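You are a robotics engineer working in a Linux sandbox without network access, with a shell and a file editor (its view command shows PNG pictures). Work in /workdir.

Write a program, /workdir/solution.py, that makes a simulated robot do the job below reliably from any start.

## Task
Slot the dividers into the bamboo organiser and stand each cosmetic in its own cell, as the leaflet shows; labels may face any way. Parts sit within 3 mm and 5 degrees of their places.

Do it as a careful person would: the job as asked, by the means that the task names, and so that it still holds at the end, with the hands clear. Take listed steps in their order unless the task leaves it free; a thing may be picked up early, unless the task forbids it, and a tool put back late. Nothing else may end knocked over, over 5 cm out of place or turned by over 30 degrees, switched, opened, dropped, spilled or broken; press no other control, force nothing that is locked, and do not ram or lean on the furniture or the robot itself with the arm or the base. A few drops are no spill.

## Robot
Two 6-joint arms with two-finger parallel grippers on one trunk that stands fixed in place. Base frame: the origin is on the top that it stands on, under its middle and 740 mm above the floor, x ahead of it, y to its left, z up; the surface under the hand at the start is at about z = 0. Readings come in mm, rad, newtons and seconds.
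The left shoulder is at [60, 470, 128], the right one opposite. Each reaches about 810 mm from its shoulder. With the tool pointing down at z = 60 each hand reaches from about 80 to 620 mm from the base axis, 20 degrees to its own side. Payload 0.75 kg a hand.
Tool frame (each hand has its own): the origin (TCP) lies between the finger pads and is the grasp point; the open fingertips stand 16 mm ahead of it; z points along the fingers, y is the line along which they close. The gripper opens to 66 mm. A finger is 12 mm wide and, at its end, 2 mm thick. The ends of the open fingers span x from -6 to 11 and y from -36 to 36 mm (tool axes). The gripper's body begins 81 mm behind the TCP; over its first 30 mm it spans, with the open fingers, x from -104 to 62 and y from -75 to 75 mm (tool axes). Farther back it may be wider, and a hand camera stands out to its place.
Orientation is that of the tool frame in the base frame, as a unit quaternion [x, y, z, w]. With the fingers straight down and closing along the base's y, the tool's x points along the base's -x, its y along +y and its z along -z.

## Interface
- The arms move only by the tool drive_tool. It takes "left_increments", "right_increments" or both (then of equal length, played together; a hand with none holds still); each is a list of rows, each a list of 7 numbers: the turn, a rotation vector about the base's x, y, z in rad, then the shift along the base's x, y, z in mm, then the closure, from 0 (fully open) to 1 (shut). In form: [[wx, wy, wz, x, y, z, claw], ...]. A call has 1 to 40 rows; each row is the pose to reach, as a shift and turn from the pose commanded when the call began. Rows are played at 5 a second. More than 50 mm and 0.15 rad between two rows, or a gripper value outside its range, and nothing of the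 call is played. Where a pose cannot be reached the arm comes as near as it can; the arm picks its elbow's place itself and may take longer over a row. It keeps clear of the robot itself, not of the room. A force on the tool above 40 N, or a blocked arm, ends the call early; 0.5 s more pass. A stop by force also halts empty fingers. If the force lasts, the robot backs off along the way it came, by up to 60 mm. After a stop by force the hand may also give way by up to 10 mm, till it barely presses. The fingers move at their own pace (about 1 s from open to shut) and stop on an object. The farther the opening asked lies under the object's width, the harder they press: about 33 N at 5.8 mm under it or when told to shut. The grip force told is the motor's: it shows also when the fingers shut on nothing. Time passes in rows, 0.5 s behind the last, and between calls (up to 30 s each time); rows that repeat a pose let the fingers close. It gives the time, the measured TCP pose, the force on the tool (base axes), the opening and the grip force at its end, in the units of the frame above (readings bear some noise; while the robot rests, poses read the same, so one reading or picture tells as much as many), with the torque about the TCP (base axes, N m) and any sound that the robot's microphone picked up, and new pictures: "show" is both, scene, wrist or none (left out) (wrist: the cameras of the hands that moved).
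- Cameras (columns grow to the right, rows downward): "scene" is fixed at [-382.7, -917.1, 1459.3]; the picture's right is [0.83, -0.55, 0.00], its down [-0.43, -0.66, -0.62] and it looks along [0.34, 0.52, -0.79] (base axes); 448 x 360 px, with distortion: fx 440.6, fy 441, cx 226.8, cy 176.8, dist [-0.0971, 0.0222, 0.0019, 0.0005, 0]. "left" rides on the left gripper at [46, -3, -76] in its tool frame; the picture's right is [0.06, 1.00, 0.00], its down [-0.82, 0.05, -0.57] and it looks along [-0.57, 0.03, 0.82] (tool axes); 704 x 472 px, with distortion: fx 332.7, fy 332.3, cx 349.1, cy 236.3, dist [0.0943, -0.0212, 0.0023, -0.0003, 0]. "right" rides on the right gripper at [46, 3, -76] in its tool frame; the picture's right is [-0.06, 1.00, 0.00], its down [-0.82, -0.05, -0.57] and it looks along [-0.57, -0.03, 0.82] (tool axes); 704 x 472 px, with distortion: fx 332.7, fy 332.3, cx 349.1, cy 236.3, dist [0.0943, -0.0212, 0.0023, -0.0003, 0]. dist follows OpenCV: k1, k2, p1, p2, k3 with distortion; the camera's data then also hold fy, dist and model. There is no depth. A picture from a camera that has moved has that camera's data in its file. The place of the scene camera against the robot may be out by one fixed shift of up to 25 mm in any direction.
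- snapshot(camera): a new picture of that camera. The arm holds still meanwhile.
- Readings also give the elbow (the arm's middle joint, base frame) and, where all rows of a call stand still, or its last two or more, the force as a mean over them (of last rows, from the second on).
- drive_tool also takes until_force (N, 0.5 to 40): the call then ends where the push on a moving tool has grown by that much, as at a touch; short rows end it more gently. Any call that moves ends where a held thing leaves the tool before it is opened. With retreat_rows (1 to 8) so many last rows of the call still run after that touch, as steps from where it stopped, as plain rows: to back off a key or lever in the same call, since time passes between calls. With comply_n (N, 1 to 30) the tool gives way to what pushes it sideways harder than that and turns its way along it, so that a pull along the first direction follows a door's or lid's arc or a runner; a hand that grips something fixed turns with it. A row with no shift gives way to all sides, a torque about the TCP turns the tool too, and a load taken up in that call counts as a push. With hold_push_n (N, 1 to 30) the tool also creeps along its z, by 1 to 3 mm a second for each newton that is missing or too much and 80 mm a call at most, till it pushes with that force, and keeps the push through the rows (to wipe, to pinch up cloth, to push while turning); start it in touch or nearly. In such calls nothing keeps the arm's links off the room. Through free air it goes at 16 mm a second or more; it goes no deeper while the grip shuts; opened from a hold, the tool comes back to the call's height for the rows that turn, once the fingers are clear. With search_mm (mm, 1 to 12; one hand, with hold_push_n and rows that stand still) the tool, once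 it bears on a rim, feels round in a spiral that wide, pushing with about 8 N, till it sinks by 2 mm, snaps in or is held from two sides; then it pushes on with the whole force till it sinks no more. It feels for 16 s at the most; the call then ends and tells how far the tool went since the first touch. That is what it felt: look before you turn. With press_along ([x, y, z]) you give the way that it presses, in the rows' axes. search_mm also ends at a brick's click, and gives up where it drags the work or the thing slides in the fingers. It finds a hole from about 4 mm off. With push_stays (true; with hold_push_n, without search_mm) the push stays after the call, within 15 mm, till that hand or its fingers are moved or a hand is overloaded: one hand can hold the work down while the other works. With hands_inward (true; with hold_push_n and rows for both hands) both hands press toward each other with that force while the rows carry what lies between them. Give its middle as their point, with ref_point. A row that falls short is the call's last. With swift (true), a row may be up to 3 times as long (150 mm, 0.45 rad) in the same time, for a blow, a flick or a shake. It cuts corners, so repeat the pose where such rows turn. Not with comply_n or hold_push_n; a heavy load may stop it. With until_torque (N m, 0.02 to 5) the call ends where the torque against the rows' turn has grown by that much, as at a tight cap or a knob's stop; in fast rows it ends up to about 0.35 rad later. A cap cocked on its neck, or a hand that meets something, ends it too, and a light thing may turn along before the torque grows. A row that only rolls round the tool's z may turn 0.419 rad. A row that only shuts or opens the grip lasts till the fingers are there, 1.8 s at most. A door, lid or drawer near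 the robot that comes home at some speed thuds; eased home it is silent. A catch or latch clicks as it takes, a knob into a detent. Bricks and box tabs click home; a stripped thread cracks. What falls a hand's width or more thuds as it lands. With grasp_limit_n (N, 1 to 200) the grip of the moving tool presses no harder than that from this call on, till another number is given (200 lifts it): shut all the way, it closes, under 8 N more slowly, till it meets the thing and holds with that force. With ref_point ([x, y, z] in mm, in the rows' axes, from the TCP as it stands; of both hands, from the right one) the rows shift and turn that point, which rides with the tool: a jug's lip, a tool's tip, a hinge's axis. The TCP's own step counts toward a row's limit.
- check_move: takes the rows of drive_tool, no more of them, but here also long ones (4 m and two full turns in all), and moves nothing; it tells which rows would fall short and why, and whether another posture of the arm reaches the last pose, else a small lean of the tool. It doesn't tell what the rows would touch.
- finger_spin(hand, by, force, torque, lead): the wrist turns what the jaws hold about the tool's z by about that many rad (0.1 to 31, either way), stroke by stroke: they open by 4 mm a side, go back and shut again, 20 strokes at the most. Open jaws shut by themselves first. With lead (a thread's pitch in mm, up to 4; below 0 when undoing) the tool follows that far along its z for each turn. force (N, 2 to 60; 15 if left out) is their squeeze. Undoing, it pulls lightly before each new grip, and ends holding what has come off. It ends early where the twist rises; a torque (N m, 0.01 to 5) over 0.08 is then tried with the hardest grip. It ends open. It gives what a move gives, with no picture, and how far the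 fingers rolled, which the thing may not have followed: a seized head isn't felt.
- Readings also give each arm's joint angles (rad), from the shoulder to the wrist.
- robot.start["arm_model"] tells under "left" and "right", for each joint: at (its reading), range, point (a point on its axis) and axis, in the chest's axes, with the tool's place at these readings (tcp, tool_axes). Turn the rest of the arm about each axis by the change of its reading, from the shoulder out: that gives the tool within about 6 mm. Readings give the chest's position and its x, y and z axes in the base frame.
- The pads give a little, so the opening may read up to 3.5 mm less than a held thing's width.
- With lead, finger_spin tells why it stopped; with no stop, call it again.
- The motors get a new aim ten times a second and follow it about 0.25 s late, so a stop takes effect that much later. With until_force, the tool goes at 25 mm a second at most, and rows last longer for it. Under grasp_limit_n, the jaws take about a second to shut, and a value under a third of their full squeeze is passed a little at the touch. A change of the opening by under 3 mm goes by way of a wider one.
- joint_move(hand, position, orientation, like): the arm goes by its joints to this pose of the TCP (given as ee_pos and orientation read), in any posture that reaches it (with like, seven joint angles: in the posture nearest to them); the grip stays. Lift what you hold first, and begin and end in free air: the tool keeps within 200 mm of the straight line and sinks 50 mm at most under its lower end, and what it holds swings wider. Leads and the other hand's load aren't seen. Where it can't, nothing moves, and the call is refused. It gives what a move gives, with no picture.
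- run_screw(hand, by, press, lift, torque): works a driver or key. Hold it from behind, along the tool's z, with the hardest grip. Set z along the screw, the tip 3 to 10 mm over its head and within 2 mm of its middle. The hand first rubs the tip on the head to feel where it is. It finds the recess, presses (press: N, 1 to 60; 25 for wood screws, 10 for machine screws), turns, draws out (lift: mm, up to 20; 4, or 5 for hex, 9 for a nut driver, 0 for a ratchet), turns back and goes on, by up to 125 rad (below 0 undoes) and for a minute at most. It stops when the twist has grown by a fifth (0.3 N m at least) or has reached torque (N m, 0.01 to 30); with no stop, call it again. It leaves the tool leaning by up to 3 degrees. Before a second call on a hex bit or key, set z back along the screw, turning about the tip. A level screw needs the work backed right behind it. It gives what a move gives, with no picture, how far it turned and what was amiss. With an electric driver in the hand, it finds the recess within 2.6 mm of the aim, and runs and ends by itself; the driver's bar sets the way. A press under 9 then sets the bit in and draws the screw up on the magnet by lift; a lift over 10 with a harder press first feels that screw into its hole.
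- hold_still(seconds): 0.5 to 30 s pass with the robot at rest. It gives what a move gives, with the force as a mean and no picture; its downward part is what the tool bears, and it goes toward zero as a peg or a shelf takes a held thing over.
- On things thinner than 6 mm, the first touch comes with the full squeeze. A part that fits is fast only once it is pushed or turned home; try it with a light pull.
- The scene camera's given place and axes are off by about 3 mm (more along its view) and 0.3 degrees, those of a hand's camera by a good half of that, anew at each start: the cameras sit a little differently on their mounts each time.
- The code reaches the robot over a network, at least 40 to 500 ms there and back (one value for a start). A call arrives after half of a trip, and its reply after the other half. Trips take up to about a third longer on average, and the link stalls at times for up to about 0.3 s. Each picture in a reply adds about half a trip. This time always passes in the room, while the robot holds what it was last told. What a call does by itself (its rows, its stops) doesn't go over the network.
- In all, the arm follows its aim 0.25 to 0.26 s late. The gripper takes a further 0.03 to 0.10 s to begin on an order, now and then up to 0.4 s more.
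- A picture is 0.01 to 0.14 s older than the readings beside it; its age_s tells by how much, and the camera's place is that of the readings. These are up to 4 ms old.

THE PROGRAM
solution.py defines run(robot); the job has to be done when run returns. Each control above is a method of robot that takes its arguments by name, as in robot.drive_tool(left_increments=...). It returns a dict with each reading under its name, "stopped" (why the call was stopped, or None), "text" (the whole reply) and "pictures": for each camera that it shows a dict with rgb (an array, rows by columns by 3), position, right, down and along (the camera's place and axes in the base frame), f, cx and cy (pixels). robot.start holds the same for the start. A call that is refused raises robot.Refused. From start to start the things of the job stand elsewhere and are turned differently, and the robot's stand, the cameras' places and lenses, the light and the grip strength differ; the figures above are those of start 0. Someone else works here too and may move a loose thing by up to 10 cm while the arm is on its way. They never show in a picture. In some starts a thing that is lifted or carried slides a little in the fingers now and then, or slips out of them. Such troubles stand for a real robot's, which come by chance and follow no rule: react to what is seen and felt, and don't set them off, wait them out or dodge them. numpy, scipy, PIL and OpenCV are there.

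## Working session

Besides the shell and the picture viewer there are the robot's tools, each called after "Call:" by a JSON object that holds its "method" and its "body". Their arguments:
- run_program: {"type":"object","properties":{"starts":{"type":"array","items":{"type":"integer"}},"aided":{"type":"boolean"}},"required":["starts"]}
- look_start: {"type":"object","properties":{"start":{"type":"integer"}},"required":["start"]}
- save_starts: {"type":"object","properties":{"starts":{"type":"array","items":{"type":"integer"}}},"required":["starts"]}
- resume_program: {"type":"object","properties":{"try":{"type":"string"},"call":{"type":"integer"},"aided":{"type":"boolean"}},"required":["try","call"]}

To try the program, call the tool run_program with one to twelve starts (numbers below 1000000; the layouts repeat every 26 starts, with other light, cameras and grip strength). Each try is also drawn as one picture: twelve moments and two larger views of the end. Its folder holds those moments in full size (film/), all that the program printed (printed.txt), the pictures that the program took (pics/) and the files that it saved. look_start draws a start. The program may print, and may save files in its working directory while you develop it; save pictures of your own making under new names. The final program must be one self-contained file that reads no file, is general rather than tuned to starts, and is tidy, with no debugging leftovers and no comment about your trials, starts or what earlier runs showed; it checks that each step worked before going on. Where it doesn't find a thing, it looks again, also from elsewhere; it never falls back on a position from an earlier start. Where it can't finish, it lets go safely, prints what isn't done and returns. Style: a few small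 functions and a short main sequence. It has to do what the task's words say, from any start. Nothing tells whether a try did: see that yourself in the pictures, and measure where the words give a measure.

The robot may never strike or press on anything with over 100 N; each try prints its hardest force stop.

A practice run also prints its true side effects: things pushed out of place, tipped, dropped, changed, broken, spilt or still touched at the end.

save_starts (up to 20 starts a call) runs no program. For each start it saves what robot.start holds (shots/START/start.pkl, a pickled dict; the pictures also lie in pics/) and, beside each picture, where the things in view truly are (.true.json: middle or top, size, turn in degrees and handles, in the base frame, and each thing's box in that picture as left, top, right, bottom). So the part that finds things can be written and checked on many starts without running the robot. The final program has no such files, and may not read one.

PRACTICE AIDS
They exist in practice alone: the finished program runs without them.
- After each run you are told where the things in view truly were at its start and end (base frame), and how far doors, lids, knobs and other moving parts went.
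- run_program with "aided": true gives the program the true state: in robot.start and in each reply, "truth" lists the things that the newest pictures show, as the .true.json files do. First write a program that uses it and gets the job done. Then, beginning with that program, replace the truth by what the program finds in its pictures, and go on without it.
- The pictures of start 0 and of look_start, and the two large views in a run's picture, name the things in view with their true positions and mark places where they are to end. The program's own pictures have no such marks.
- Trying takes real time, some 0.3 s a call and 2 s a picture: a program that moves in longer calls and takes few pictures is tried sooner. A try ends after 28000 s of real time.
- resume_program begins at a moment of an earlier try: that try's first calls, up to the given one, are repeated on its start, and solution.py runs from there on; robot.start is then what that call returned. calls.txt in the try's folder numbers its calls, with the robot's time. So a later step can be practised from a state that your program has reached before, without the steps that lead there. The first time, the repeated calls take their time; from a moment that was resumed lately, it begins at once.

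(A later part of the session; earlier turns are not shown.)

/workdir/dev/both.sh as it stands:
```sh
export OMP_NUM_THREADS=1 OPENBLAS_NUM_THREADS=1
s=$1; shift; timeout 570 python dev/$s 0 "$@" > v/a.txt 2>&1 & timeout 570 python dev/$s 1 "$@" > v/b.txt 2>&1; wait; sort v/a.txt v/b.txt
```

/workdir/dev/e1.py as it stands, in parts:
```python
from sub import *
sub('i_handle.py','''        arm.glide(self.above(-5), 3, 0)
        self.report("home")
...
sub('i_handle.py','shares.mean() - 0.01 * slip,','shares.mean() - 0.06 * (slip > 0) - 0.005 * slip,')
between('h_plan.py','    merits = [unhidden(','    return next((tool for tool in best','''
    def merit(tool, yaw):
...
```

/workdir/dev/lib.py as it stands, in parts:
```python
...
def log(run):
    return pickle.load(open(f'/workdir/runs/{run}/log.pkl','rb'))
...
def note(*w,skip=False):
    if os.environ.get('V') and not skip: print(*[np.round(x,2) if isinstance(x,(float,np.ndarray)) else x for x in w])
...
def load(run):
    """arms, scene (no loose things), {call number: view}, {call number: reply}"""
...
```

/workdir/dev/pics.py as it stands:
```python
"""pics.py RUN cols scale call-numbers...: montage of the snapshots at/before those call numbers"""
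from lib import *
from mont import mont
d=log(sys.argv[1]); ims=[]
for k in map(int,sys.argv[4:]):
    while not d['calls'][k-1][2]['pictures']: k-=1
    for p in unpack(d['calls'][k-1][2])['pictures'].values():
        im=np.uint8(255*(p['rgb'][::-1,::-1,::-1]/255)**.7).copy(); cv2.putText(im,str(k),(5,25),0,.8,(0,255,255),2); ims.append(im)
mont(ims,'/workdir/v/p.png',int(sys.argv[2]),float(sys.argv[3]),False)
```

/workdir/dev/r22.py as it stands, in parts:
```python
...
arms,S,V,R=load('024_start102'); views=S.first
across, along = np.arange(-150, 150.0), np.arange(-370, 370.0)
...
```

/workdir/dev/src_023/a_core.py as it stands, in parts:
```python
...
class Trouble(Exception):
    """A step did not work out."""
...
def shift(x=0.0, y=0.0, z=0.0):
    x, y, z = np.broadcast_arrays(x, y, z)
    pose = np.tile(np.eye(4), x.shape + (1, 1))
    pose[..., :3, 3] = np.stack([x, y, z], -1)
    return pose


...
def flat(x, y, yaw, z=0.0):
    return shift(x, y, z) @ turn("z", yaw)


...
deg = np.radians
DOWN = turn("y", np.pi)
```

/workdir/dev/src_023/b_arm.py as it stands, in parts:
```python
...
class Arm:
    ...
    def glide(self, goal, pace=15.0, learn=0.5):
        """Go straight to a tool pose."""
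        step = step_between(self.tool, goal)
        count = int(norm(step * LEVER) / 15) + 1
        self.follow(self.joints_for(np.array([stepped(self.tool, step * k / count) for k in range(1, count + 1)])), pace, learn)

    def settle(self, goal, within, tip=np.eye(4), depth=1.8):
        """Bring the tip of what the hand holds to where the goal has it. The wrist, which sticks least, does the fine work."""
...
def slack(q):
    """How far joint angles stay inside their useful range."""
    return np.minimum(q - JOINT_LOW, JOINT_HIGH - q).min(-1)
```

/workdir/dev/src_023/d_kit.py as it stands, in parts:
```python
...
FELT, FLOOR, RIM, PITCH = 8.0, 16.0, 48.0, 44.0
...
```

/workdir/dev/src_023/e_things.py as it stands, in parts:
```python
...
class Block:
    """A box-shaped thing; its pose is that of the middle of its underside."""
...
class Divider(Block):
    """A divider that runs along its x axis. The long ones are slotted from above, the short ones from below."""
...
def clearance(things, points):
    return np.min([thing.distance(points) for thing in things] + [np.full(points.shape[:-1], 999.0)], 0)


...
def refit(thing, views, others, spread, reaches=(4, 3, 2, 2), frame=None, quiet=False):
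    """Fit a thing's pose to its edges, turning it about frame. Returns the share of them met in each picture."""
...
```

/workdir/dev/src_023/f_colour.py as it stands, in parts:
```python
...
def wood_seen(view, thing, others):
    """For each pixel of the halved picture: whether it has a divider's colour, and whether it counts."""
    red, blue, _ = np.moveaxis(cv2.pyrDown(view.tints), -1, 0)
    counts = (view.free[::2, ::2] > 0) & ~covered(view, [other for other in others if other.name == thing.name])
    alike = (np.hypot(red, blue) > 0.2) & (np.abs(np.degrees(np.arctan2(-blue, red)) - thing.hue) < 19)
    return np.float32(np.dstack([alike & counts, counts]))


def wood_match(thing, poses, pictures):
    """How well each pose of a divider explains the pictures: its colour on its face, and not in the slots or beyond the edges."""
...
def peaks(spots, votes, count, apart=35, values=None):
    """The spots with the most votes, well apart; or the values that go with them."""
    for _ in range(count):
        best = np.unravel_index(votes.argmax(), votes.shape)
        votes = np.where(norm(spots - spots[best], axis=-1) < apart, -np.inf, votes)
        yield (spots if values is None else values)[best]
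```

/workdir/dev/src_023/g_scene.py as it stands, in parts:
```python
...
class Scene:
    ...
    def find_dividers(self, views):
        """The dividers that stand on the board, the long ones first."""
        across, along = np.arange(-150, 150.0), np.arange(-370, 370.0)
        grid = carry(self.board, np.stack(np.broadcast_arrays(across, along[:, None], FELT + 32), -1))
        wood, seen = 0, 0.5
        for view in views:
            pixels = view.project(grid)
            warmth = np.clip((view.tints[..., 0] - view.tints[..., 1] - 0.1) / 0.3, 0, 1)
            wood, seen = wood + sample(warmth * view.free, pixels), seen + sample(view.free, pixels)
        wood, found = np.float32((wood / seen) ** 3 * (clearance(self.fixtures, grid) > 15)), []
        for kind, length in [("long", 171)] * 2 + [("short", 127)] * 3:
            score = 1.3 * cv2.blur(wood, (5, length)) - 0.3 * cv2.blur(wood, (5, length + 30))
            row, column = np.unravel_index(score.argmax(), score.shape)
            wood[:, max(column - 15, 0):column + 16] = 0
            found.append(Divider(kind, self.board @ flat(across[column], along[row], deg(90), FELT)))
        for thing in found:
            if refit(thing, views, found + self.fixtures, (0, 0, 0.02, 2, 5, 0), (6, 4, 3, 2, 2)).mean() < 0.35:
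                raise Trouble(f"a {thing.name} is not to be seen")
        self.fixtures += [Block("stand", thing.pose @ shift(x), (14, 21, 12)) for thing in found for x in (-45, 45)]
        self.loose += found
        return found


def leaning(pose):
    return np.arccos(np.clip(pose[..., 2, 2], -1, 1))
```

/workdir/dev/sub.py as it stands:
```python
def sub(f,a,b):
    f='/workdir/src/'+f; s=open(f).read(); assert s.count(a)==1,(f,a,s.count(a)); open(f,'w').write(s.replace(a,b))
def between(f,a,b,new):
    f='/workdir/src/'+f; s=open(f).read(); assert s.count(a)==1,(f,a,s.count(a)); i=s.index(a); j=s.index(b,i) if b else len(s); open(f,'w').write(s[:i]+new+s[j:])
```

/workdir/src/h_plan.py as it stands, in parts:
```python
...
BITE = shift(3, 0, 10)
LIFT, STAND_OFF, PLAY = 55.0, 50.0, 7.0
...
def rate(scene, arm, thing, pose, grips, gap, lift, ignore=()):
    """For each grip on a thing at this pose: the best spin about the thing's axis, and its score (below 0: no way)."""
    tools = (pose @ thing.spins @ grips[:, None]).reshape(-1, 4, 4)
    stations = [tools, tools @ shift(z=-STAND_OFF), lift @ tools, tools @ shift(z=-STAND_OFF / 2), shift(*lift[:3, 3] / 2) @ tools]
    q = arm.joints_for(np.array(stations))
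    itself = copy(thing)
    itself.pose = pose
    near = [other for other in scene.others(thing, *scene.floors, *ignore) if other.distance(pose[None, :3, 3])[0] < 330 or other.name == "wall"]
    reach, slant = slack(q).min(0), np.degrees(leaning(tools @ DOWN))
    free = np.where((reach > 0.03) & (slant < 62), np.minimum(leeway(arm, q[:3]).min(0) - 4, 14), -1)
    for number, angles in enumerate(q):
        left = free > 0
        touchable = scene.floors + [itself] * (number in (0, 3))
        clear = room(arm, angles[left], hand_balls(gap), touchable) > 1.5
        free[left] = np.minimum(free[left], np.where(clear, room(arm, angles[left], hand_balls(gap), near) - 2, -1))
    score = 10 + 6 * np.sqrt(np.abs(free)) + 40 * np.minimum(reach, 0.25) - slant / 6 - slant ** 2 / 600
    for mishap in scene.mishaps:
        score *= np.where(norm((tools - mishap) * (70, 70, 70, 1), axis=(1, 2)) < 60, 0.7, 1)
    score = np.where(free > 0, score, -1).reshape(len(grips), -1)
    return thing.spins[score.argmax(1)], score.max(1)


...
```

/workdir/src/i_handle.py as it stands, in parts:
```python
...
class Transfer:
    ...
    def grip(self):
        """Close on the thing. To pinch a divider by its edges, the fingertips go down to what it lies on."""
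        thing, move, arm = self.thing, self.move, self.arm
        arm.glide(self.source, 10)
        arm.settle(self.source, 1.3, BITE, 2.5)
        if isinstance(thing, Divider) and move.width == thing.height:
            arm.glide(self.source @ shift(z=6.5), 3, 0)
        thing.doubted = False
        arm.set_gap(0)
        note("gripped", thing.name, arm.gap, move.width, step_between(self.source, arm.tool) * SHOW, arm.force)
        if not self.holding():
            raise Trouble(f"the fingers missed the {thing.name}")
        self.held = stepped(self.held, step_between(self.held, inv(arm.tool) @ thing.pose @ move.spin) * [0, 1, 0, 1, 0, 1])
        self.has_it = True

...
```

View /workdir/v/p.png

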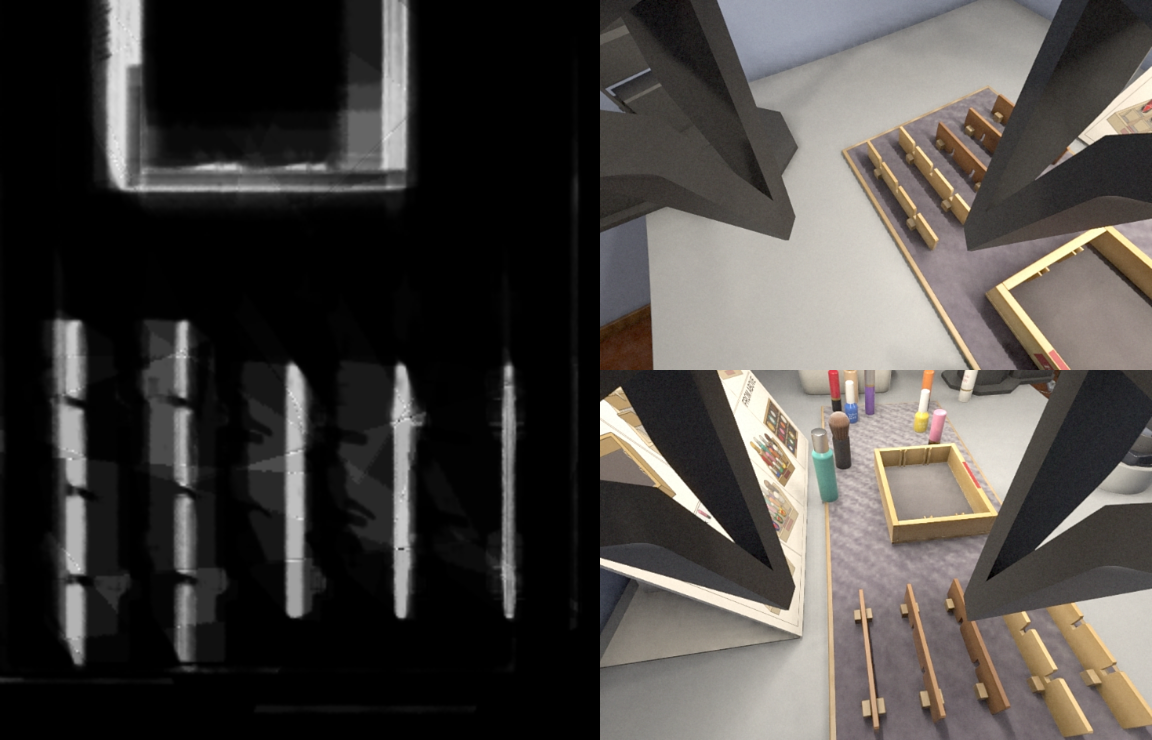

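```bash
cd /workdir; export OMP_NUM_THREADS=1 OPENBLAS_NUM_THREADS=1; cat > dev/e2.py <<'E'
from sub import *
between('g_scene.py','        wood, found = np.float32((wood / seen)','        self.fixtures += [Block("stand"','''        wood = np.float32((wood / seen) ** 3 * (clearance(self.fixtures, grid) > 15))

        def fit(thing, others):
            return refit(thing, views, self.fixtures + others, (0, 0, 0.02, 2, 5, 0), (6, 4, 3, 2, 2)).mean()

        def guess(kind, column):
            thing = Divider(kind, None)
            within, beyond = (cv2.blur(wood, (5, int(2 * thing.half[0]) + more))[:, column] for more in (0, 30))
            thing.pose = self.board @ flat(across[column], along[np.argmax(1.3 * within - 0.3 * beyond)], deg(90), FELT)
            pictures = [(view, wood_seen(view, thing, [])) for view in views]
            return fit(thing, []) + wood_match(thing, thing.pose[None], pictures)[0], thing

        columns = peaks(across[:, None], cv2.blur(wood, (5, 127)).max(0), 5, 20, range(len(across)))
        pairs = sorted(((guess("long", column), guess("short", column)) for column in columns), key=lambda pair: pair[1][0] - pair[0][0])
        found = [pair[rank > 1][1] for rank, pair in enumerate(pairs)]
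        note("kinds", np.array([[one[0] for one in pair] for pair in pairs]).ravel())
        if min(fit(thing, found) for thing in found) < 0.45:
            raise Trouble("not all dividers are to be seen")
''')
sub('g_scene.py','5, 20, range(len(across)))','5, 20, np.arange(len(across)))')
E
cd dev; python e2.py; cd ..; cat > dev/r23.py <<'E'
from lib import *
import lib,time,re
runs=sorted(r for r in os.listdir('/workdir/runs') if int(r[:3])>=15 and os.path.exists(f'/workdir/runs/{r}/log.pkl'))
seen=set(); keep=[]
for r in runs:
    n=int(r.split('start')[1])
    if n not in seen: keep.append(r); seen.add(n)
K=[]; SH=[]
def nt(*w,skip=False):
    if w[0]=='kinds': K.append(w[1])
    if w[0]=='refit' and 'divider' in w[1]: SH.append(w[4].mean())
lib.note=nt
for run in keep[int(sys.argv[1])::2]:
    t0=time.time(); arms,S,V,R=load(run); k=K[-1].reshape(5,2); d=k[:,0]-k[:,1]
    P=np.array([(inv(S.tray)@t.pose)[:2,3] for t in S.things[:5]])
    print(run,'long %.2f short %.2f'%(d[:2].min(),d[2:].max()),'share %.2f'%min(SH[-5:]),np.round(P[:,0]),'y %.0f..%.0f'%(P[:,1].min(),P[:,1].max()),flush=True)
E
time bash dev/both.sh r23.py
```

```text
015_start0 long 0.61 short -0.75 share 0.59 [-92. -38. 124.  16.  70.] y 245..245
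015_start3 long 0.63 short -0.45 share 0.53 [-92. -38. 124.  70.  16.] y 245..245
015_start5 long 0.67 short -0.80 share 0.66 [-38. -92.  16. 124.  70.] y 245..245
015_start7 long 0.64 short -0.68 share 0.67 [-38. -92. 124.  70.  16.] y 245..245
016_start14 long 0.62 short -0.60 share 0.67 [-92. -38.  70. 124.  16.] y 245..245
016_start15 long 0.69 short -0.73 share 0.67 [-92. -38. 124.  70.  16.] y 245..245
016_start17 long 0.65 short -0.58 share 0.63 [-92. -38. 124.  70.  16.] y 245..246
016_start2 long 0.72 short -0.72 share 0.65 [-92. -38. 124.  70.  16.] y 245..245
018_start26 long 0.68 short -0.74 share 0.59 [-92. -38. 124.  16.  70.] y 245..245
018_start27 long 0.64 short -0.59 share 0.67 [-92. -38. 124.  70.  16.] y 245..245
018_start30 long 0.64 short -0.58 share 0.59 [-38. -92.  70. 124.  16.] y 244..245
018_start32 long 0.68 short -0.63 share 0.65 [-38. -92.  70. 124.  16.] y 245..245
018_start34 long 0.72 short -0.77 share 0.61 [-38. -92. 124.  70.  16.] y 245..245
018_start36 long 0.63 short -0.54 share 0.64 [-38. -92.  70. 124.  16.] y 245..246
018_start37 long 0.72 short -0.75 share 0.67 [-92. -38. 124.  70.  16.] y 245..245
018_start38 long 0.65 short -0.64 share 0.52 [-38. -92. 124.  70.  16.] y 245..245
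018_start45 long 0.59 short -0.67 share 0.62 [-92. -38. 124.  70.  16.] y 245..246
018_start46 long 0.63 short -0.52 share 0.56 [-92. -38. 124.  70.  16.] y 245..246
018_start47 long 0.64 short -0.60 share 0.66 [-92. -38.  70. 124.  16.] y 245..246
018_start49 long 0.65 short -0.79 share 0.66 [-38. -92. 124.  70.  16.] y 245..245
021_start100 long 0.61 short -0.60 share 0.56 [-92. -38.  70. 124.  16.] y 244..245
021_start101 long 0.69 short -0.80 share 0.63 [-92. -38. 124.  70.  16.] y 245..246
021_start102 long 0.61 short -0.59 share 0.65 [-92. -38. 124.  70.  16.] y 245..245
021_start103 long 0.57 short -0.60 share 0.68 [-92. -38.  70. 124.  16.] y 245..245
021_start104 long 0.69 short -0.72 share 0.60 [-38. -92. 124.  16.  70.] y 245..245
021_start105 long 0.63 short -0.66 share 0.68 [-92. -38. 124.  70.  16.] y 245..245
021_start106 long 0.67 short -0.62 share 0.63 [-92. -38. 124.  70.  16.] y 245..245
021_start107 long 0.64 short -0.47 share 0.59 [-92. -38. 124.  70.  16.] y 245..246
022_start53 long 0.62 short -0.69 share 0.68 [-92. -38. 124.  70.  16.] y 245..245
022_start60 long 0.67 short -0.77 share 0.58 [-92. -38. 124.  16.  70.] y 245..245
022_start75 long 0.69 short -0.75 share 0.64 [-92. -38. 124.  70.  16.] y 245..245
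023_start130 long 0.68 short -0.82 share 0.65 [-38. -92. 124.  16.  70.] y 245..245
023_start131 long 0.60 short -0.60 share 0.65 [-92. -38. 124.  70.  16.] y 245..246
real	9m30.082s
user	2m35.304s
sys	4m38.803s
```

```bash
cd /workdir; grep -v -e route -e refit runs/024_start136/notes.txt | grep -B14 -A3 TROUBLE | cut -c1-150; echo; grep -v -e route -e refit runs/024_start8/notes.txt | grep -e MOVE -e BLOCKED -e TROUBLE | cut -c1-130 | head -20;  grep -v -e route -e refit runs/024_start8/notes.txt | grep -B10 -A3 TROUBLE | cut -c1-150
```

```text
[116] pushed [-0.45 -5.67  0.24 -1.79 -0.48 35.1 ] [ 1.4 -0.7 -0.2]
[117] glided [ 0.08  0.25 -0.19 -2.    0.82 27.43] [-0.8  4.  -2.3]
[119] pushed [-0.27  0.35 -0.05 -1.88 -0.46 27.68] [ 2.9 -4.7  0.9]
[120] entered [-0.01  0.03 -0.07 -2.26  0.18 24.69] [ 0.2  3.  -1.9]
[122] in hand short divider [0.66] 0.66 18 [ 0.07 -0.25 -0.19 -0.33 -0.07 -0.06] 3.10
[122] watched [ 0.05  0.35  1.23 -1.12 -0.11 24.81] [ 0.2  3.  -1.9]
[123] lower [ 0.21  0.06  0.2   0.8   0.65 19.7 ] [ 0.1  2.2 -1.7]
[124] trimmed [ 0.2   0.3   0.07  0.3   0.71 19.84] [ 1.3  0.9 -1.1]
[125] swayed [ 0.09  0.1  -0.1   0.37 -0.07  8.49] [ 2.6 -3.2 -0.4]
[126] home [-0.43 -0.05 -0.03  0.5  -1.3   0.23] [ 2.7 -1.   3.9]
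[130] confirm short divider 1.71 1.71 [ 0.    0.23  0.    0.    0.43 -1.49]
[130] PLACED short divider True [ 0.    0.23  0.    0.    0.43 -1.49]
[130] MOVE short divider [('left', 4)] 34.39 [363.03 316.53   8.  ] [289.35  76.09  16.  ] [0. 0. 0.]
[134] confirm short divider 2.91 2.91 [-0.   -0.   -0.11  0.33 -0.5  -0.  ]
[135] TROUBLE the left arm stopped short (stopped in row 7 (left hand): the force on the tool passed its limit at 48 N (the readings are from after th
[173] confirm short divider 1.92 1.92 [-0.   -0.    0.07  0.17  0.39  0.  ]
[173] confirm short divider 1.73 1.73 [-0.   -0.    0.07 -0.3   0.12  0.  ]
[173] confirm face mist 1.42 1.42 [-0.    0.    0.   -0.26 -0.05 -0.  ]

[36] MOVE long divider [('left', 4)] 39.22 [201.59 212.85   8.  ] [316.43 -32.03  16.  ] [0. 0. 0.]
[67] MOVE long divider [('left', 4)] 39.12 [255.67 213.03   8.  ] [271.16 -30.71  16.  ] [0. 0. 0.]
[99] BLOCKED
[109] TROUBLE the left arm stopped short (out of reach)
[148] MOVE long divider [('left', 4)] 42.45 [131.19  60.16   2.  ] [262.41  -9.25  16.  ] [0. 0. 0.]
[177] BLOCKED
[200] MOVE short divider [('left', 4)] 33.60 [363.81 213.2    8.  ] [284.9  -52.45  16.  ] [0. 0. 0.]
[237] MOVE short divider [('left', 4)] 34.39 [309.71 213.06   8.  ] [279.66  -8.06  16.  ] [0. 0. 0.]
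[276] MOVE short divider [('left', 4)] 34.39 [417.85 213.44   8.  ] [279.23  35.64  16.  ] [0. 0. 0.]
[320] MOVE primer [('right', 25)] 38.35 [ 335.47 -394.41    8.  ] [321.81  57.11  16.  ] [ 0. 20. 20.]
[343] MOVE face mist [('left', 20)] 42.74 [432.27  95.42   8.  ] [321.24  12.88  16.  ] [0. 0. 0.]
[365] MOVE lip gloss [('right', 21)] 42.36 [ 347.11 -347.04    8.  ] [320.92 -29.72  16.  ] [0. 0. 0.]
[394] MOVE lip gloss [('right', 21)] 42.36 [320.39 -28.67  16.  ] [321.06 -30.76  16.  ] [0. 0. 0.]
[414] MOVE kabuki brush [('right', 34)] 40.65 [ 151.36 -369.56   -0.  ] [320.33 -74.88  16.  ] [ 0. 10. 10.]
[431] MOVE red lipstick [('right', 21)] 38.08 [ 242.86 -153.27    8.  ] [277.57  57.8   16.  ] [ 0. 10. 10.]
[452] MOVE pink lipstick [('right', 21)] 35.42 [ 349.89 -177.12    8.  ] [277.79  13.6   16.  ] [ 0. 20. 20.]
[478] MOVE orange lipstick [('right', 21)] 36.95 [ 146.05 -179.43    0.  ] [277.21 -30.34  16.  ] [ 0. 20. 20.]
[501] MOVE blush stick [('right', 28)] 32.73 [405.61 -52.89   8.  ] [276.84 -74.23  16.  ] [ 0. 20. 20.]
[526] MOVE blue nail varnish [('right', 17)] 40.82 [ 405.31 -317.74    8.  ] [233.82  57.86  16.  ] [0. 0. 0.]
[551] MOVE green nail varnish [('right', 17)] 35.28 [ 86.26 -28.85  -0.  ] [233.86  13.7   16.  ] [ 0. 30. 30.]
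[86] glided [-5.31 -0.09  0.1  -0.26  0.42 36.67] [-2.4  7.9 -3.7]
[87] pushed [-5.14 -0.09 -0.12  0.08  1.31 38.34] [-1.1  3.6 -1.3]
[89] glided [-0.58 -0.16  0.12 -1.5   4.32 34.9 ] [-1.6  3.3  0.9]
[96] pushed [-0.34 -0.09  0.32 -1.63  4.22 30.1 ] [-1.3  3.3  0.7]
[97] entered [-0.    0.11  0.   -1.47  4.33 22.28] [ 1.5 -2.9  0. ]
[99] in hand long divider [0.67] 0.36 76 [ -0.02 -11.5    0.04   0.48   0.03  -0.97] 3.00
[99] watched [-11.52   0.01   0.24  -0.27  -4.6   19.45] [ 1.5 -2.9  0. ]
[99] BLOCKED
[102] in hand long divider [0.7] 0.63 35 [-0.13  0.76  0.23  0.42  0.13  0.5 ] 3.00
[102] watched [-10.45   0.26  -0.45  -1.64   0.61  39.76] [ 3.3 -8.5 -0.5]
[109] TROUBLE the left arm stopped short (out of reach)
[148] lock left [-0.    0.    0.02 -0.08 -0.84  0.04] [0.98]
[148] confirm long divider 2.02 2.02 [ 0.   -0.    0.28  1.19 -0.19 -0.  ]
[148] confirm short divider 2.25 2.25 [ 0.   -0.   -0.02 -0.02 -0.21  0.  ]
```

```bash
cd /workdir; export OMP_NUM_THREADS=1 OPENBLAS_NUM_THREADS=1; sed -i 's/for thing in found) < 0.45/for thing in found) < 0.4/' src/g_scene.py; cat > dev/r24.py <<'E'
from lib import *
d=log(sys.argv[1])
for k in range(int(sys.argv[2]),int(sys.argv[3])+1):
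    nm,a,r=d['calls'][k-1]
    if nm=='drive_tool':
        s='left' if 'left_increments' in a else 'right'; rows=np.array(a[s+'_increments'])
        print(k,s,len(rows),rows[-1],'->',np.array(r[s+'_ee_pos']),np.array(r[s+'_force']),r[s+'_finger_gap'],np.array(r[s+'_joint angles']),(r['stopped'] or '')[:50], [l for l in r['text'].split('\n') if 'reach' in l])
        if len(sys.argv)>4 and k==int(sys.argv[4]): print(rows); print(r['text'])
E
python dev/r24.py 024_start136 131 137 135; python dev/r24.py 024_start8 100 112 109; python dev/pics.py 024_start136 2 .8 134 
```

```text
131 left 10 [  0.     0.01  -0.02  -5.93   2.75 143.4    0.8 ] -> [276.8  24.7 239.6] [ 0.7 -1.4  0.1] 13.2 [ 1.1   0.53  0.    0.77  0.04  1.83 -2.01]  []
132 left 40 [  0.01  -0.08  -1.53  90.32 285.07 -40.2    0.73] -> [363.6 309.6 211.7] [ 1.5 -0.9  3. ] 18.1 [ 0.46 -0.05  0.    1.69  0.04  1.5   2.08]  []
133 left 8 [  -0.     -0.02    0.01   -2.67    1.18 -121.23    0.73] -> [356.9 313.8  83.9] [-0.4  0.6 -1.5] 18.1 [0.46 0.04 0.   2.02 0.04 1.08 2.07]  []
135 left 9 [  0.    -0.     0.     1.13  -0.52 -50.08   0.73] -> [358.3 316.4  52.6] [-0.2  0.6 -3.8] 18.8 [0.46 0.09 0.   2.08 0.04 0.96 2.07] stopped in row 7 (left hand): the force on the too []
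[[  0.01   0.02  -0.01  -7.04   1.89 -16.81   0.73]
 [  0.01   0.02  -0.    -5.9    1.97 -24.72   0.73]
 [  0.01   0.02  -0.    -4.81   2.07 -32.62   0.73]
 [  0.01   0.02   0.    -3.63   2.13 -40.51   0.73]
 [  0.01   0.02   0.    -2.49   2.22 -48.4    0.73]
 [  0.01   0.02   0.01  -1.4    2.34 -56.27   0.73]
 [  0.01   0.02   0.01  -1.4    2.34 -56.27   0.73]
 [  0.01   0.02   0.01  -1.4    2.34 -56.27   0.73]
 [  0.    -0.     0.     1.13  -0.52 -50.08   0.73]]
clock: 320.8
left_ee_pos: [358.3, 316.4, 52.6]
left_orientation: [0.729, -0.684, 0.01, 0.012]
left_force: [-0.2, 0.6, -3.8]
left_wrist_torque: [-0.05, 0.01, 0.04]
left_finger_gap: 18.8
left_gripper_force: 0.0
left_joint angles: [0.457, 0.087, 0.0, 2.084, 0.037, 0.958, 2.072]
left_elbow: [137.1, 432.1, 421.9]
right_ee_pos: [134.5, -118.6, 176.5]
right_orientation: [-0.43, 0.892, 0.042, 0.131]
right_force: [0.2, 1.2, -0.4]
right_wrist_torque: [-0.05, 0.0, -0.04]
right_finger_gap: 65.9
right_gripper_force: 0.0
right_joint angles: [1.459, -0.12, 0.0, 1.908, -0.194, 1.148, 0.62]
right_elbow: [62.9, -447.0, 433.1]
left joints allow a turn about the tool's z of: [5.061, -0.873]
chest position: [-0.1, 0.1, 128.2]
chest axes: [[1.0, -0.0001, 0.0], [0.0001, 1.0, 0.0], [0.0, 0.0, 1.0]]
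stops so far: 1, the hardest at 48 N
stopped in row 7 (left hand): the force on the tool passed its limit at 48 N (the readings are from after the stop); the commanded pose is now the measured one
136 right 19 [  -0.12    0.26   -0.88  252.22 -257.73  100.57    0.  ] -> [ 387.9 -375.2  274.7] [-1.4 -0.4 -3.4] 65.9 [ 0.3  -0.03  0.    1.45 -0.03  1.75  0.27]  []
137 left 11 [ -0.01   0.    -0.02  -2.87   1.22 187.22   0.73] -> [361.3 315.  245.8] [-3.6  0.8 -2.7] 17.8 [ 0.45 -0.09  0.    1.61  0.04  1.59  2.07]  []
100 left 11 [-0.    0.    0.   -4.07  7.05 26.93  1.  ] -> [267.5 -50.8  86.4] [ 3.3 -8.5 -0.5] 3.0 [ 1.22  1.07  0.    0.28 -0.09  1.91 -0.39]  []
103 left 10 [  0.1    0.     0.01  -5.11  12.78 -12.95   1.  ] -> [260.2 -37.5  73.3] [ 1.   0.  -2.7] 3.0 [ 1.24  1.12  0.    0.24 -0.12  2.   -0.39]  []
104 left 5 [-0.   -0.    0.    0.32  0.04  1.85  1.  ] -> [260.6 -37.9  80.2] [-1.7  3.3  2. ] 3.0 [ 1.23  1.11  0.    0.23 -0.12  2.01 -0.39]  ['left hand out of reach, approached as far as the arm can: row 1 (row 1: the arm is stretched; short by 7.0 mm and 0.017 rad)']
105 left 40 [  -0.18    0.19    3.04 -129.06  125.11  152.69    1.  ] -> [136.4  85.4 235. ] [ 2.6 -7.1  2.3] 3.0 [ 1.36 -0.09  0.    1.69  0.02  1.24  2.82]  []
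106 left 10 [  -0.01    0.03    0.06   -2.44   -3.   -159.25    1.  ] -> [132.1  88.2  76.4] [-0.2 -0.9 -1.1] 3.0 [1.37 0.04 0.   2.09 0.05 0.7  2.86]  []
107 left 13 [ -0.     0.    -0.01  -1.04  -0.91 -55.17   1.  ] -> [129.5  84.9  26.4] [ 0.7 -1.   3.5] 3.0 [1.37 0.15 0.   2.15 0.09 0.51 2.82]  []
108 left 2 [0.  0.  0.  0.  0.  0.  0.8] -> [129.2  85.6  26.2] [ 0.  -0.6  0.3] 13.1 [1.37 0.15 0.   2.15 0.09 0.52 2.82]  []
109 left 10 [-0.   -0.    0.01  1.26 17.56 45.94  0.8 ] -> [132.1 103.6  71.2] [ 0.1 -0.2  1.4] 13.1 [1.36 0.   0.   2.16 0.06 0.65 2.84]  []
[[-0.01  0.    0.01  2.35  5.41  8.38  0.8 ]
 [-0.01  0.    0.01  2.49  7.69 15.18  0.8 ]
 [-0.01 -0.    0.01  3.03  8.03 23.65  0.8 ]
 [-0.02 -0.    0.02  3.42  9.17 31.54  0.8 ]
 [-0.02 -0.    0.02  3.8  10.34 39.49  0.8 ]
 [-0.02 -0.    0.02  3.93 12.67 46.39  0.8 ]
 [-0.02 -0.    0.02  4.   15.29 53.08  0.8 ]
 [-0.02 -0.    0.02  4.   15.29 53.08  0.8 ]
 [-0.02 -0.    0.02  4.   15.29 53.08  0.8 ]
 [-0.   -0.    0.01  1.26 17.56 45.94  0.8 ]]
clock: 288.6
left_ee_pos: [132.1, 103.6, 71.2]
left_orientation: [-0.683, 0.712, -0.129, -0.102]
left_force: [0.1, -0.2, 1.4]
left_wrist_torque: [-0.08, -0.02, -0.03]
left_finger_gap: 13.1
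left_gripper_force: 0.1
left_joint angles: [1.356, 0.002, 0.0, 2.162, 0.063, 0.649, 2.841]
left_elbow: [73.0, 410.9, 427.9]
right_ee_pos: [136.5, -222.4, 179.6]
right_orientation: [-0.413, 0.9, 0.056, 0.124]
right_force: [-0.2, 0.6, 0.1]
right_wrist_torque: [-0.02, 0.03, 0.0]
right_finger_gap: 65.9
right_gripper_force: 0.0
right_joint angles: [1.375, -0.476, 0.0, 2.215, -0.147, 1.169, 0.555]
right_elbow: [44.0, -553.0, 421.8]
left joints allow a turn about the tool's z of: [5.76, -0.175]
chest position: [-0.1, -0.1, 128.1]
chest axes: [[1.0, 0.0, 0.0], [0.0, 1.0, 0.0], [0.0, 0.0, 1.0]]
110 right 19 [  -0.13    0.26   -0.87  252.18 -151.64   99.75    0.  ] -> [ 389.1 -372.1  276.8] [2.8 0.2 1.3] 65.9 [ 0.29 -0.03  0.    1.44 -0.01  1.75  0.3 ]  []
111 left 10 [ -0.    -0.01   0.03   4.12   4.67 165.11   0.8 ] -> [134.1 106.9 233.7] [-1.7  3.8 -2. ] 13.1 [ 1.36 -0.17  0.    1.78  0.03  1.21  2.9 ]  []
112 left 30 [  0.37  -0.24  -1.56 256.04 265.94  40.55   0.  ] -> [393.3 370.8 272.1] [ 1.  -0.4 -1.4] 65.9 [ 0.32 -0.03  0.    1.46 -0.05  1.71  0.29]  []
```

View /workdir/v/p.png

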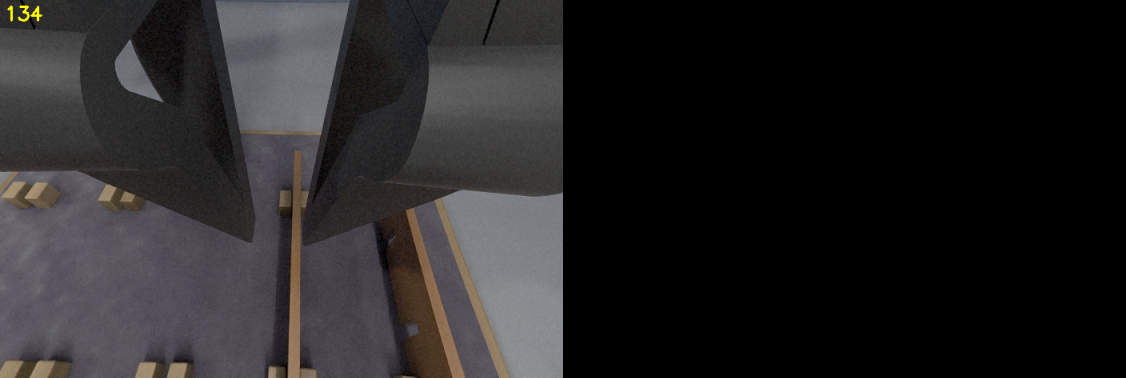

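```bash
cd /workdir; export OMP_NUM_THREADS=1 OPENBLAS_NUM_THREADS=1; python dev/r24.py 024_start8 44 56 | cut -c1-190; python dev/r24.py 024_start8 70 99 | cut -c1-190; grep -v -e route -e refit runs/024_start8/notes.txt | sed -n '/MOVE long/,/TROUBLE/p' | cut -c1-150 | head -40
```

```text
44 left 40 [   0.14   -0.     -3.12  111.08 -167.67   91.82    1.  ] -> [319.5  15.5 183.1] [ 0.  -0.9  2.4] 3.0 [ 1.07  0.64  0.    0.76 -0.04  1.74  2.6 ]  []
45 left 6 [ -0.02  -0.01  -0.01   0.22 -25.96 -73.96   1.  ] -> [315.9 -10.6  99.5] [ 1.5 -5.   1.2] 3.0 [ 1.1   0.73  0.    0.89 -0.04  1.52  2.64]  []
46 right 16 [   0.09   -0.19    0.86 -222.65  182.02 -100.05    0.  ] -> [ 166.9 -189.4  179.8] [0.6 3.9 0.3] 65.9 [ 1.26 -0.3   0.    2.06 -0.08  1.2   0.41]  []
49 left 14 [ -0.09   0.    -0.01  -0.59   0.51 -14.67   1.  ] -> [315.8  -8.3  83.4] [-3.   6.2 -3. ] 3.0 [1.08 0.66 0.   1.06 0.01 1.34 2.6 ]  []
50 left 7 [-0.   -0.   -0.   -0.06  0.03 -6.2   1.  ] -> [316.3  -8.8  79.4] [ 1.9 -3.4  0.3] 3.0 [1.08 0.66 0.   1.08 0.01 1.32 2.6 ]  []
51 left 7 [ 0.    0.   -0.    0.04  3.17 -1.66  1.  ] -> [316.   -6.2  76.4] [ 1.9 -1.4 -0.9] 3.0 [1.08 0.65 0.   1.11 0.   1.29 2.6 ]  []
52 left 4 [-0.   -0.   -0.   -0.1   0.01  0.21  1.  ] -> [316.   -6.2  76.4] [ 2.9 -5.8  0.8] 3.0 [1.08 0.65 0.   1.11 0.   1.29 2.6 ]  []
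53 left 4 [ 0.    0.    0.   -0.28  0.54 -0.05  1.  ] -> [315.2  -4.8  76.6] [-1.7  3.6 -1.2] 3.0 [1.08 0.65 0.   1.11 0.   1.31 2.6 ]  []
54 left 21 [ 0.09  0.    0.01  0.42 -2.3  -4.33  1.  ] -> [316.7  -7.7  73.9] [ 2.3 -3.6  1.1] 3.0 [ 1.09  0.72  0.    0.98 -0.04  1.43  2.63]  []
55 left 4 [-0.    0.    0.    0.02  0.17  2.11  1.  ] -> [315.9  -7.   74. ] [ 0.2 -0.1 -2.2] 3.0 [ 1.09  0.72  0.    0.98 -0.04  1.43  2.63]  []
56 left 6 [ 0.   -0.   -0.   -0.03 -0.26 -6.19  1.  ] -> [316.2  -7.   68. ] [ 0.6  1.3 -0.9] 3.0 [ 1.09  0.73  0.    0.99 -0.04  1.42  2.63]  []
70 left 24 [   0.02    0.     -0.04  -77.78  197.4  -161.57    0.73] -> [257.3 237.1  83.3] [ 2.9 -2.2 -0.7] 18.1 [ 0.89 -0.05  0.    2.13 -0.04  1.06  2.43]  []
72 left 9 [ -0.     0.    -0.01  -0.52  -1.23 -50.2    0.73] -> [255.9 237.6  33.9] [-1.2  0.9 -3. ] 18.1 [ 0.89  0.05  0.    2.21 -0.04  0.89  2.43]  []
73 left 4 [-0.   -0.   -0.    0.66 -0.97 -0.91  0.73] -> [257.1 235.9  34. ] [ 1.4 -1.7  0.1] 18.1 [ 0.89  0.05  0.    2.21 -0.04  0.88  2.43]  []
74 left 2 [0. 0. 0. 0. 0. 0. 1.] -> [257.6 235.6  34.1] [ 1.6 -0.4  0.5] 3.0 [ 0.89  0.05  0.    2.21 -0.04  0.87  2.43]  []
75 left 11 [ 0.   -0.01  0.    0.64  0.79 55.36  1.  ] -> [257.8 235.8  90.3] [-0.4 -0.2 -0.2] 3.0 [ 0.89 -0.07  0.    2.13 -0.04  1.07  2.43]  []
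76 left 40 [   0.15   -0.02   -3.1     9.36 -297.84   14.58    1.  ] -> [270.3 -60.3  98.4] [-6.  15.1 -1.7] 3.0 [ 1.21  0.9   0.    0.58 -0.04  1.67 -0.39]  []
77 left 3 [-0.   -0.   -0.    2.28  2.44  5.02  1.  ] -> [270.2 -60.6 100. ] [-3.2  6.9 -2.6] 3.0 [ 1.21  0.9   0.    0.57 -0.04  1.67 -0.39]  []
78 right 19 [   0.13   -0.26    0.87 -252.18  151.64  -99.75    0.  ] -> [ 135.7 -222.5  177.6] [-0.1  1.1 -2.4] 65.9 [ 1.38 -0.47  0.    2.22 -0.14  1.17  0.56]  []
81 left 7 [ 0.04  0.    0.    0.77 -0.25 -7.94  1.  ] -> [272.8 -60.5  95.2] [-5.7 13.9 -2.6] 3.0 [ 1.21  0.97  0.    0.44 -0.06  1.76 -0.39]  []
82 left 5 [ 0.    0.   -0.   -0.31  0.15 -1.96  1.  ] -> [271.3 -59.8  84.2] [ 0.1  1.1 -2.5] 3.0 [ 1.21  0.96  0.    0.5  -0.05  1.72 -0.39]  []
83 left 4 [-0.   -0.   -0.    0.17 -0.02  1.85  1.  ] -> [271.3 -59.6  84.6] [-1.1  4.  -2.7] 3.0 [ 1.21  0.96  0.    0.5  -0.05  1.72 -0.39]  []
84 left 4 [-0.   -0.   -0.    0.18 -0.1   1.82  1.  ] -> [271.9 -59.6  88.9] [ 1.6 -2.2 -0.5] 3.0 [ 1.21  0.95  0.    0.52 -0.06  1.71 -0.39]  []
85 left 7 [ 0.    0.   -0.    0.04  0.01 -6.73  1.  ] -> [271.9 -59.9  87.3] [-5.4 12.  -2.5] 3.0 [ 1.21  0.95  0.    0.52 -0.06  1.7  -0.39]  []
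86 left 12 [ 0.   -0.   -0.    0.08  3.12 -1.67  1.  ] -> [271.5 -57.4  82.2] [-2.4  7.9 -3.7] 3.0 [ 1.21  0.92  0.    0.59 -0.05  1.66 -0.39]  []
87 left 4 [ 0.   -0.    0.   -0.07  0.    1.84  1.  ] -> [271.8 -56.6  83.8] [-1.1  3.6 -1.3] 3.0 [ 1.21  0.92  0.    0.59 -0.06  1.67 -0.39]  []
88 left 40 [  0.08   0.     0.01  -1.08  -0.8  -15.32   1.  ] -> [272.3 -58.2  74.2] [ 1.5 -1.4  0.5] 3.0 [ 1.22  1.12  0.    0.23 -0.08  1.89 -0.39]  []
89 left 10 [ 0.   -0.    0.   -0.31  1.3   3.29  1.  ] -> [269.9 -56.3  78.6] [-1.6  3.3  0.9] 3.0 [ 1.22  1.11  0.    0.23 -0.09  1.91 -0.39]  []
90 left 4 [-0. -0.  0.  0.  0.  0.  1.] -> [269.9 -56.   64.2] [  4.5 -13.3  -1.2] 3.0 [ 1.22  1.08  0.    0.34 -0.09  1.84 -0.39]  []
91 left 7 [-0.   -0.    0.    0.14  0.02  1.96  1.  ] -> [269.7 -55.8  78.9] [ 1.2 -1.   0.2] 3.0 [ 1.22  1.1   0.    0.25 -0.09  1.9  -0.39]  []
92 left 5 [ 0.    0.    0.    0.16 -0.04 -1.94  1.  ] -> [269.5 -55.8  78.5] [-2.1  3.2  0.9] 3.0 [ 1.22  1.11  0.    0.24 -0.09  1.9  -0.39]  []
93 left 5 [ 0.    0.   -0.    0.2  -0.01 -1.93  1.  ] -> [269.9 -55.9  75.8] [-1.6  5.3  0.8] 3.0 [ 1.22  1.11  0.    0.24 -0.09  1.9  -0.39]  []
94 left 4 [-0.01 -0.01 -0.    0.91 -1.86  2.96  1.  ] -> [271.2 -58.7  79.8] [-1.4  2.2  1.9] 3.0 [ 1.22  1.11  0.    0.22 -0.09  1.9  -0.39]  []
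95 left 4 [ 0.02  0.01  0.   -0.75  2.17 -6.7   1.  ] -> [270.  -55.2  66.9] [-1.1  2.8 -1.5] 3.0 [ 1.22  1.11  0.    0.27 -0.09  1.88 -0.38]  []
96 left 5 [-0.    0.   -0.    0.16 -0.33  1.8   1.  ] -> [269.9 -56.5  73.7] [-1.3  3.3  0.7] 3.0 [ 1.22  1.11  0.    0.25 -0.09  1.89 -0.38]  []
97 left 10 [ 0.    0.   -0.    0.62 -0.74 -5.16  1.  ] -> [270.1 -56.5  65.7] [ 1.5 -2.9  0. ] 3.0 [ 1.22  1.1   0.    0.3  -0.09  1.86 -0.39]  []
[36] MOVE long divider [('left', 4)] 39.22 [201.59 212.85   8.  ] [316.43 -32.03  16.  ] [0. 0. 0.]
[39] confirm long divider 2.65 2.65 [ 0.   -0.    0.13  0.51  0.21 -0.  ]
[42] gripped long divider 3.00 4 [-0.17 -0.15  0.04  0.52 -0.7   0.13] [-0.6  0.   0.8]
[48] in hand long divider [0.77] 0.77 1 [ 0.06 -0.16 -0.03  0.39 -0.01  0.35] 3.00
[48] watched [ 0.15 -0.13  0.22 -0.74 -1.   56.01] [ 1.5 -5.   1.2]
[49] over [-4.87  0.31 -0.08  0.05 -1.36 42.32] [-3.   6.2 -3. ]
[50] dipped [-5.14  0.06 -0.05  0.71 -1.92 38.41] [ 1.9 -3.4  0.3]
[51] glided [-5.37 -0.36  0.    0.66  0.58 35.47] [ 1.9 -1.4 -0.9]
[53] pushed [-4.91 -0.06 -0.01 -0.38  2.25 35.44] [-1.7  3.6 -1.2]
[54] glided [-0.32 -0.18 -0.03  1.01  1.7  30.29] [ 2.3 -3.6  1.1]
[55] pushed [-0.2   0.07  0.05  0.14  2.36 30.39] [ 0.2 -0.1 -2.2]
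[56] entered [-0.07 -0.08  0.06  0.54  2.52 24.28] [ 0.6  1.3 -0.9]
[58] in hand long divider [0.77] 0.77 1 [ 0.06  0.15 -0.19  0.09  0.05  0.33] 3.00
[58] watched [-0.14 -0.19 -0.41 -0.03  0.43 24.49] [ 0.6  1.3 -0.9]
[59] lower [-0.33 -0.29  0.14  1.77 -1.   21.01] [ 4.  -6.9  0.4]
[61] trimmed [-0.18 -0.   -0.01  0.5  -0.33 21.14] [ 1.2 -2.6 -1.5]
[62] swayed [-0.01 -0.13  0.03  0.26  0.65 10.45] [-0.4  2.1 -0.5]
[63] home [-0.04 -0.02  0.02  0.26  0.12 -0.65] [ 1.4 -3.1  1.6]
[67] confirm long divider 2.49 2.49 [ 0.05  0.    0.   -0.13 -0.   -0.41]
[67] PLACED long divider True [ 0.05  0.    0.   -0.13 -0.   -0.41]
[67] MOVE long divider [('left', 4)] 39.12 [255.67 213.03   8.  ] [271.16 -30.71  16.  ] [0. 0. 0.]
[71] confirm long divider 2.75 2.75 [-0.   -0.    0.04 -0.33 -0.29 -0.  ]
[74] gripped long divider 3.00 4 [-0.01 -0.1  -0.18  0.46 -0.09 -1.62] [ 1.6 -0.4  0.5]
[80] in hand long divider [0.74] 0.46 7 [-0.08 -7.36  0.09 -1.14  0.03  2.09] 3.00
[80] watched [-7.38  0.04  0.09 -2.06 -4.49 53.97] [-3.2  6.9 -2.6]
[84] over [-5.1  -0.18 -0.01  0.25 -1.51 43.39] [ 1.6 -2.2 -0.5]
[85] dipped [-5.22 -0.18  0.01  0.3  -2.03 41.76] [-5.4 12.  -2.5]
[86] glided [-5.31 -0.09  0.1  -0.26  0.42 36.67] [-2.4  7.9 -3.7]
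[87] pushed [-5.14 -0.09 -0.12  0.08  1.31 38.34] [-1.1  3.6 -1.3]
[89] glided [-0.58 -0.16  0.12 -1.5   4.32 34.9 ] [-1.6  3.3  0.9]
[96] pushed [-0.34 -0.09  0.32 -1.63  4.22 30.1 ] [-1.3  3.3  0.7]
[97] entered [-0.    0.11  0.   -1.47  4.33 22.28] [ 1.5 -2.9  0. ]
[99] in hand long divider [0.67] 0.36 76 [ -0.02 -11.5    0.04   0.48   0.03  -0.97] 3.00
[99] watched [-11.52   0.01   0.24  -0.27  -4.6   19.45] [ 1.5 -2.9  0. ]
[99] BLOCKED
[102] in hand long divider [0.7] 0.63 35 [-0.13  0.76  0.23  0.42  0.13  0.5 ] 3.00
[102] watched [-10.45   0.26  -0.45  -1.64   0.61  39.76] [ 3.3 -8.5 -0.5]
[109] TROUBLE the left arm stopped short (out of reach)
[148] MOVE long divider [('left', 4)] 42.45 [131.19  60.16   2.  ] [262.41  -9.25  16.  ] [0. 0. 0.]
[151] confirm long divider 2.66 2.66 [ 0.    0.    0.14  0.34  0.55 -0.  ]
```

```bash
cd /workdir; cat > dev/e3.py <<'E'
from sub import *
sub('h_plan.py','''    reach, slant = slack(q).min(0), np.degrees(leaning(tools @ DOWN))
''','''    reach, stretch, slant = slack(q).min(0), np.maximum(1 - q[..., 2].min(0), 0), np.degrees(leaning(tools @ DOWN))
''')
sub('h_plan.py','''40 * np.minimum(reach, 0.25) - slant / 6 - slant ** 2 / 600''','''40 * np.minimum(reach, 0.25) - 7 * stretch - slant / 6 - slant ** 2 / 600''')
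sub('i_handle.py','''        arm.glide(self.source, 10)
''','''        arm.settle(self.source @ shift(z=-STAND_OFF), 2.5, BITE, 8)
        arm.glide(self.source, 8)
''')
E
cd dev; python e3.py; cd ..; python dev/build.py; python - <<'E'
import re,glob
print(sorted({int(r.split('start')[1]) for r in glob.glob('/workdir/runs/*start*')}))
E
```

```text
1670 lines
[0, 1, 2, 3, 4, 5, 6, 7, 8, 9, 10, 11, 12, 14, 15, 17, 19, 20, 21, 23, 26, 27, 30, 32, 34, 36, 37, 38, 45, 46, 47, 49, 53, 60, 75, 100, 101, 102, 103, 104, 105, 106, 107, 130, 131, 132, 136, 140, 141, 144, 147, 149, 150]
```

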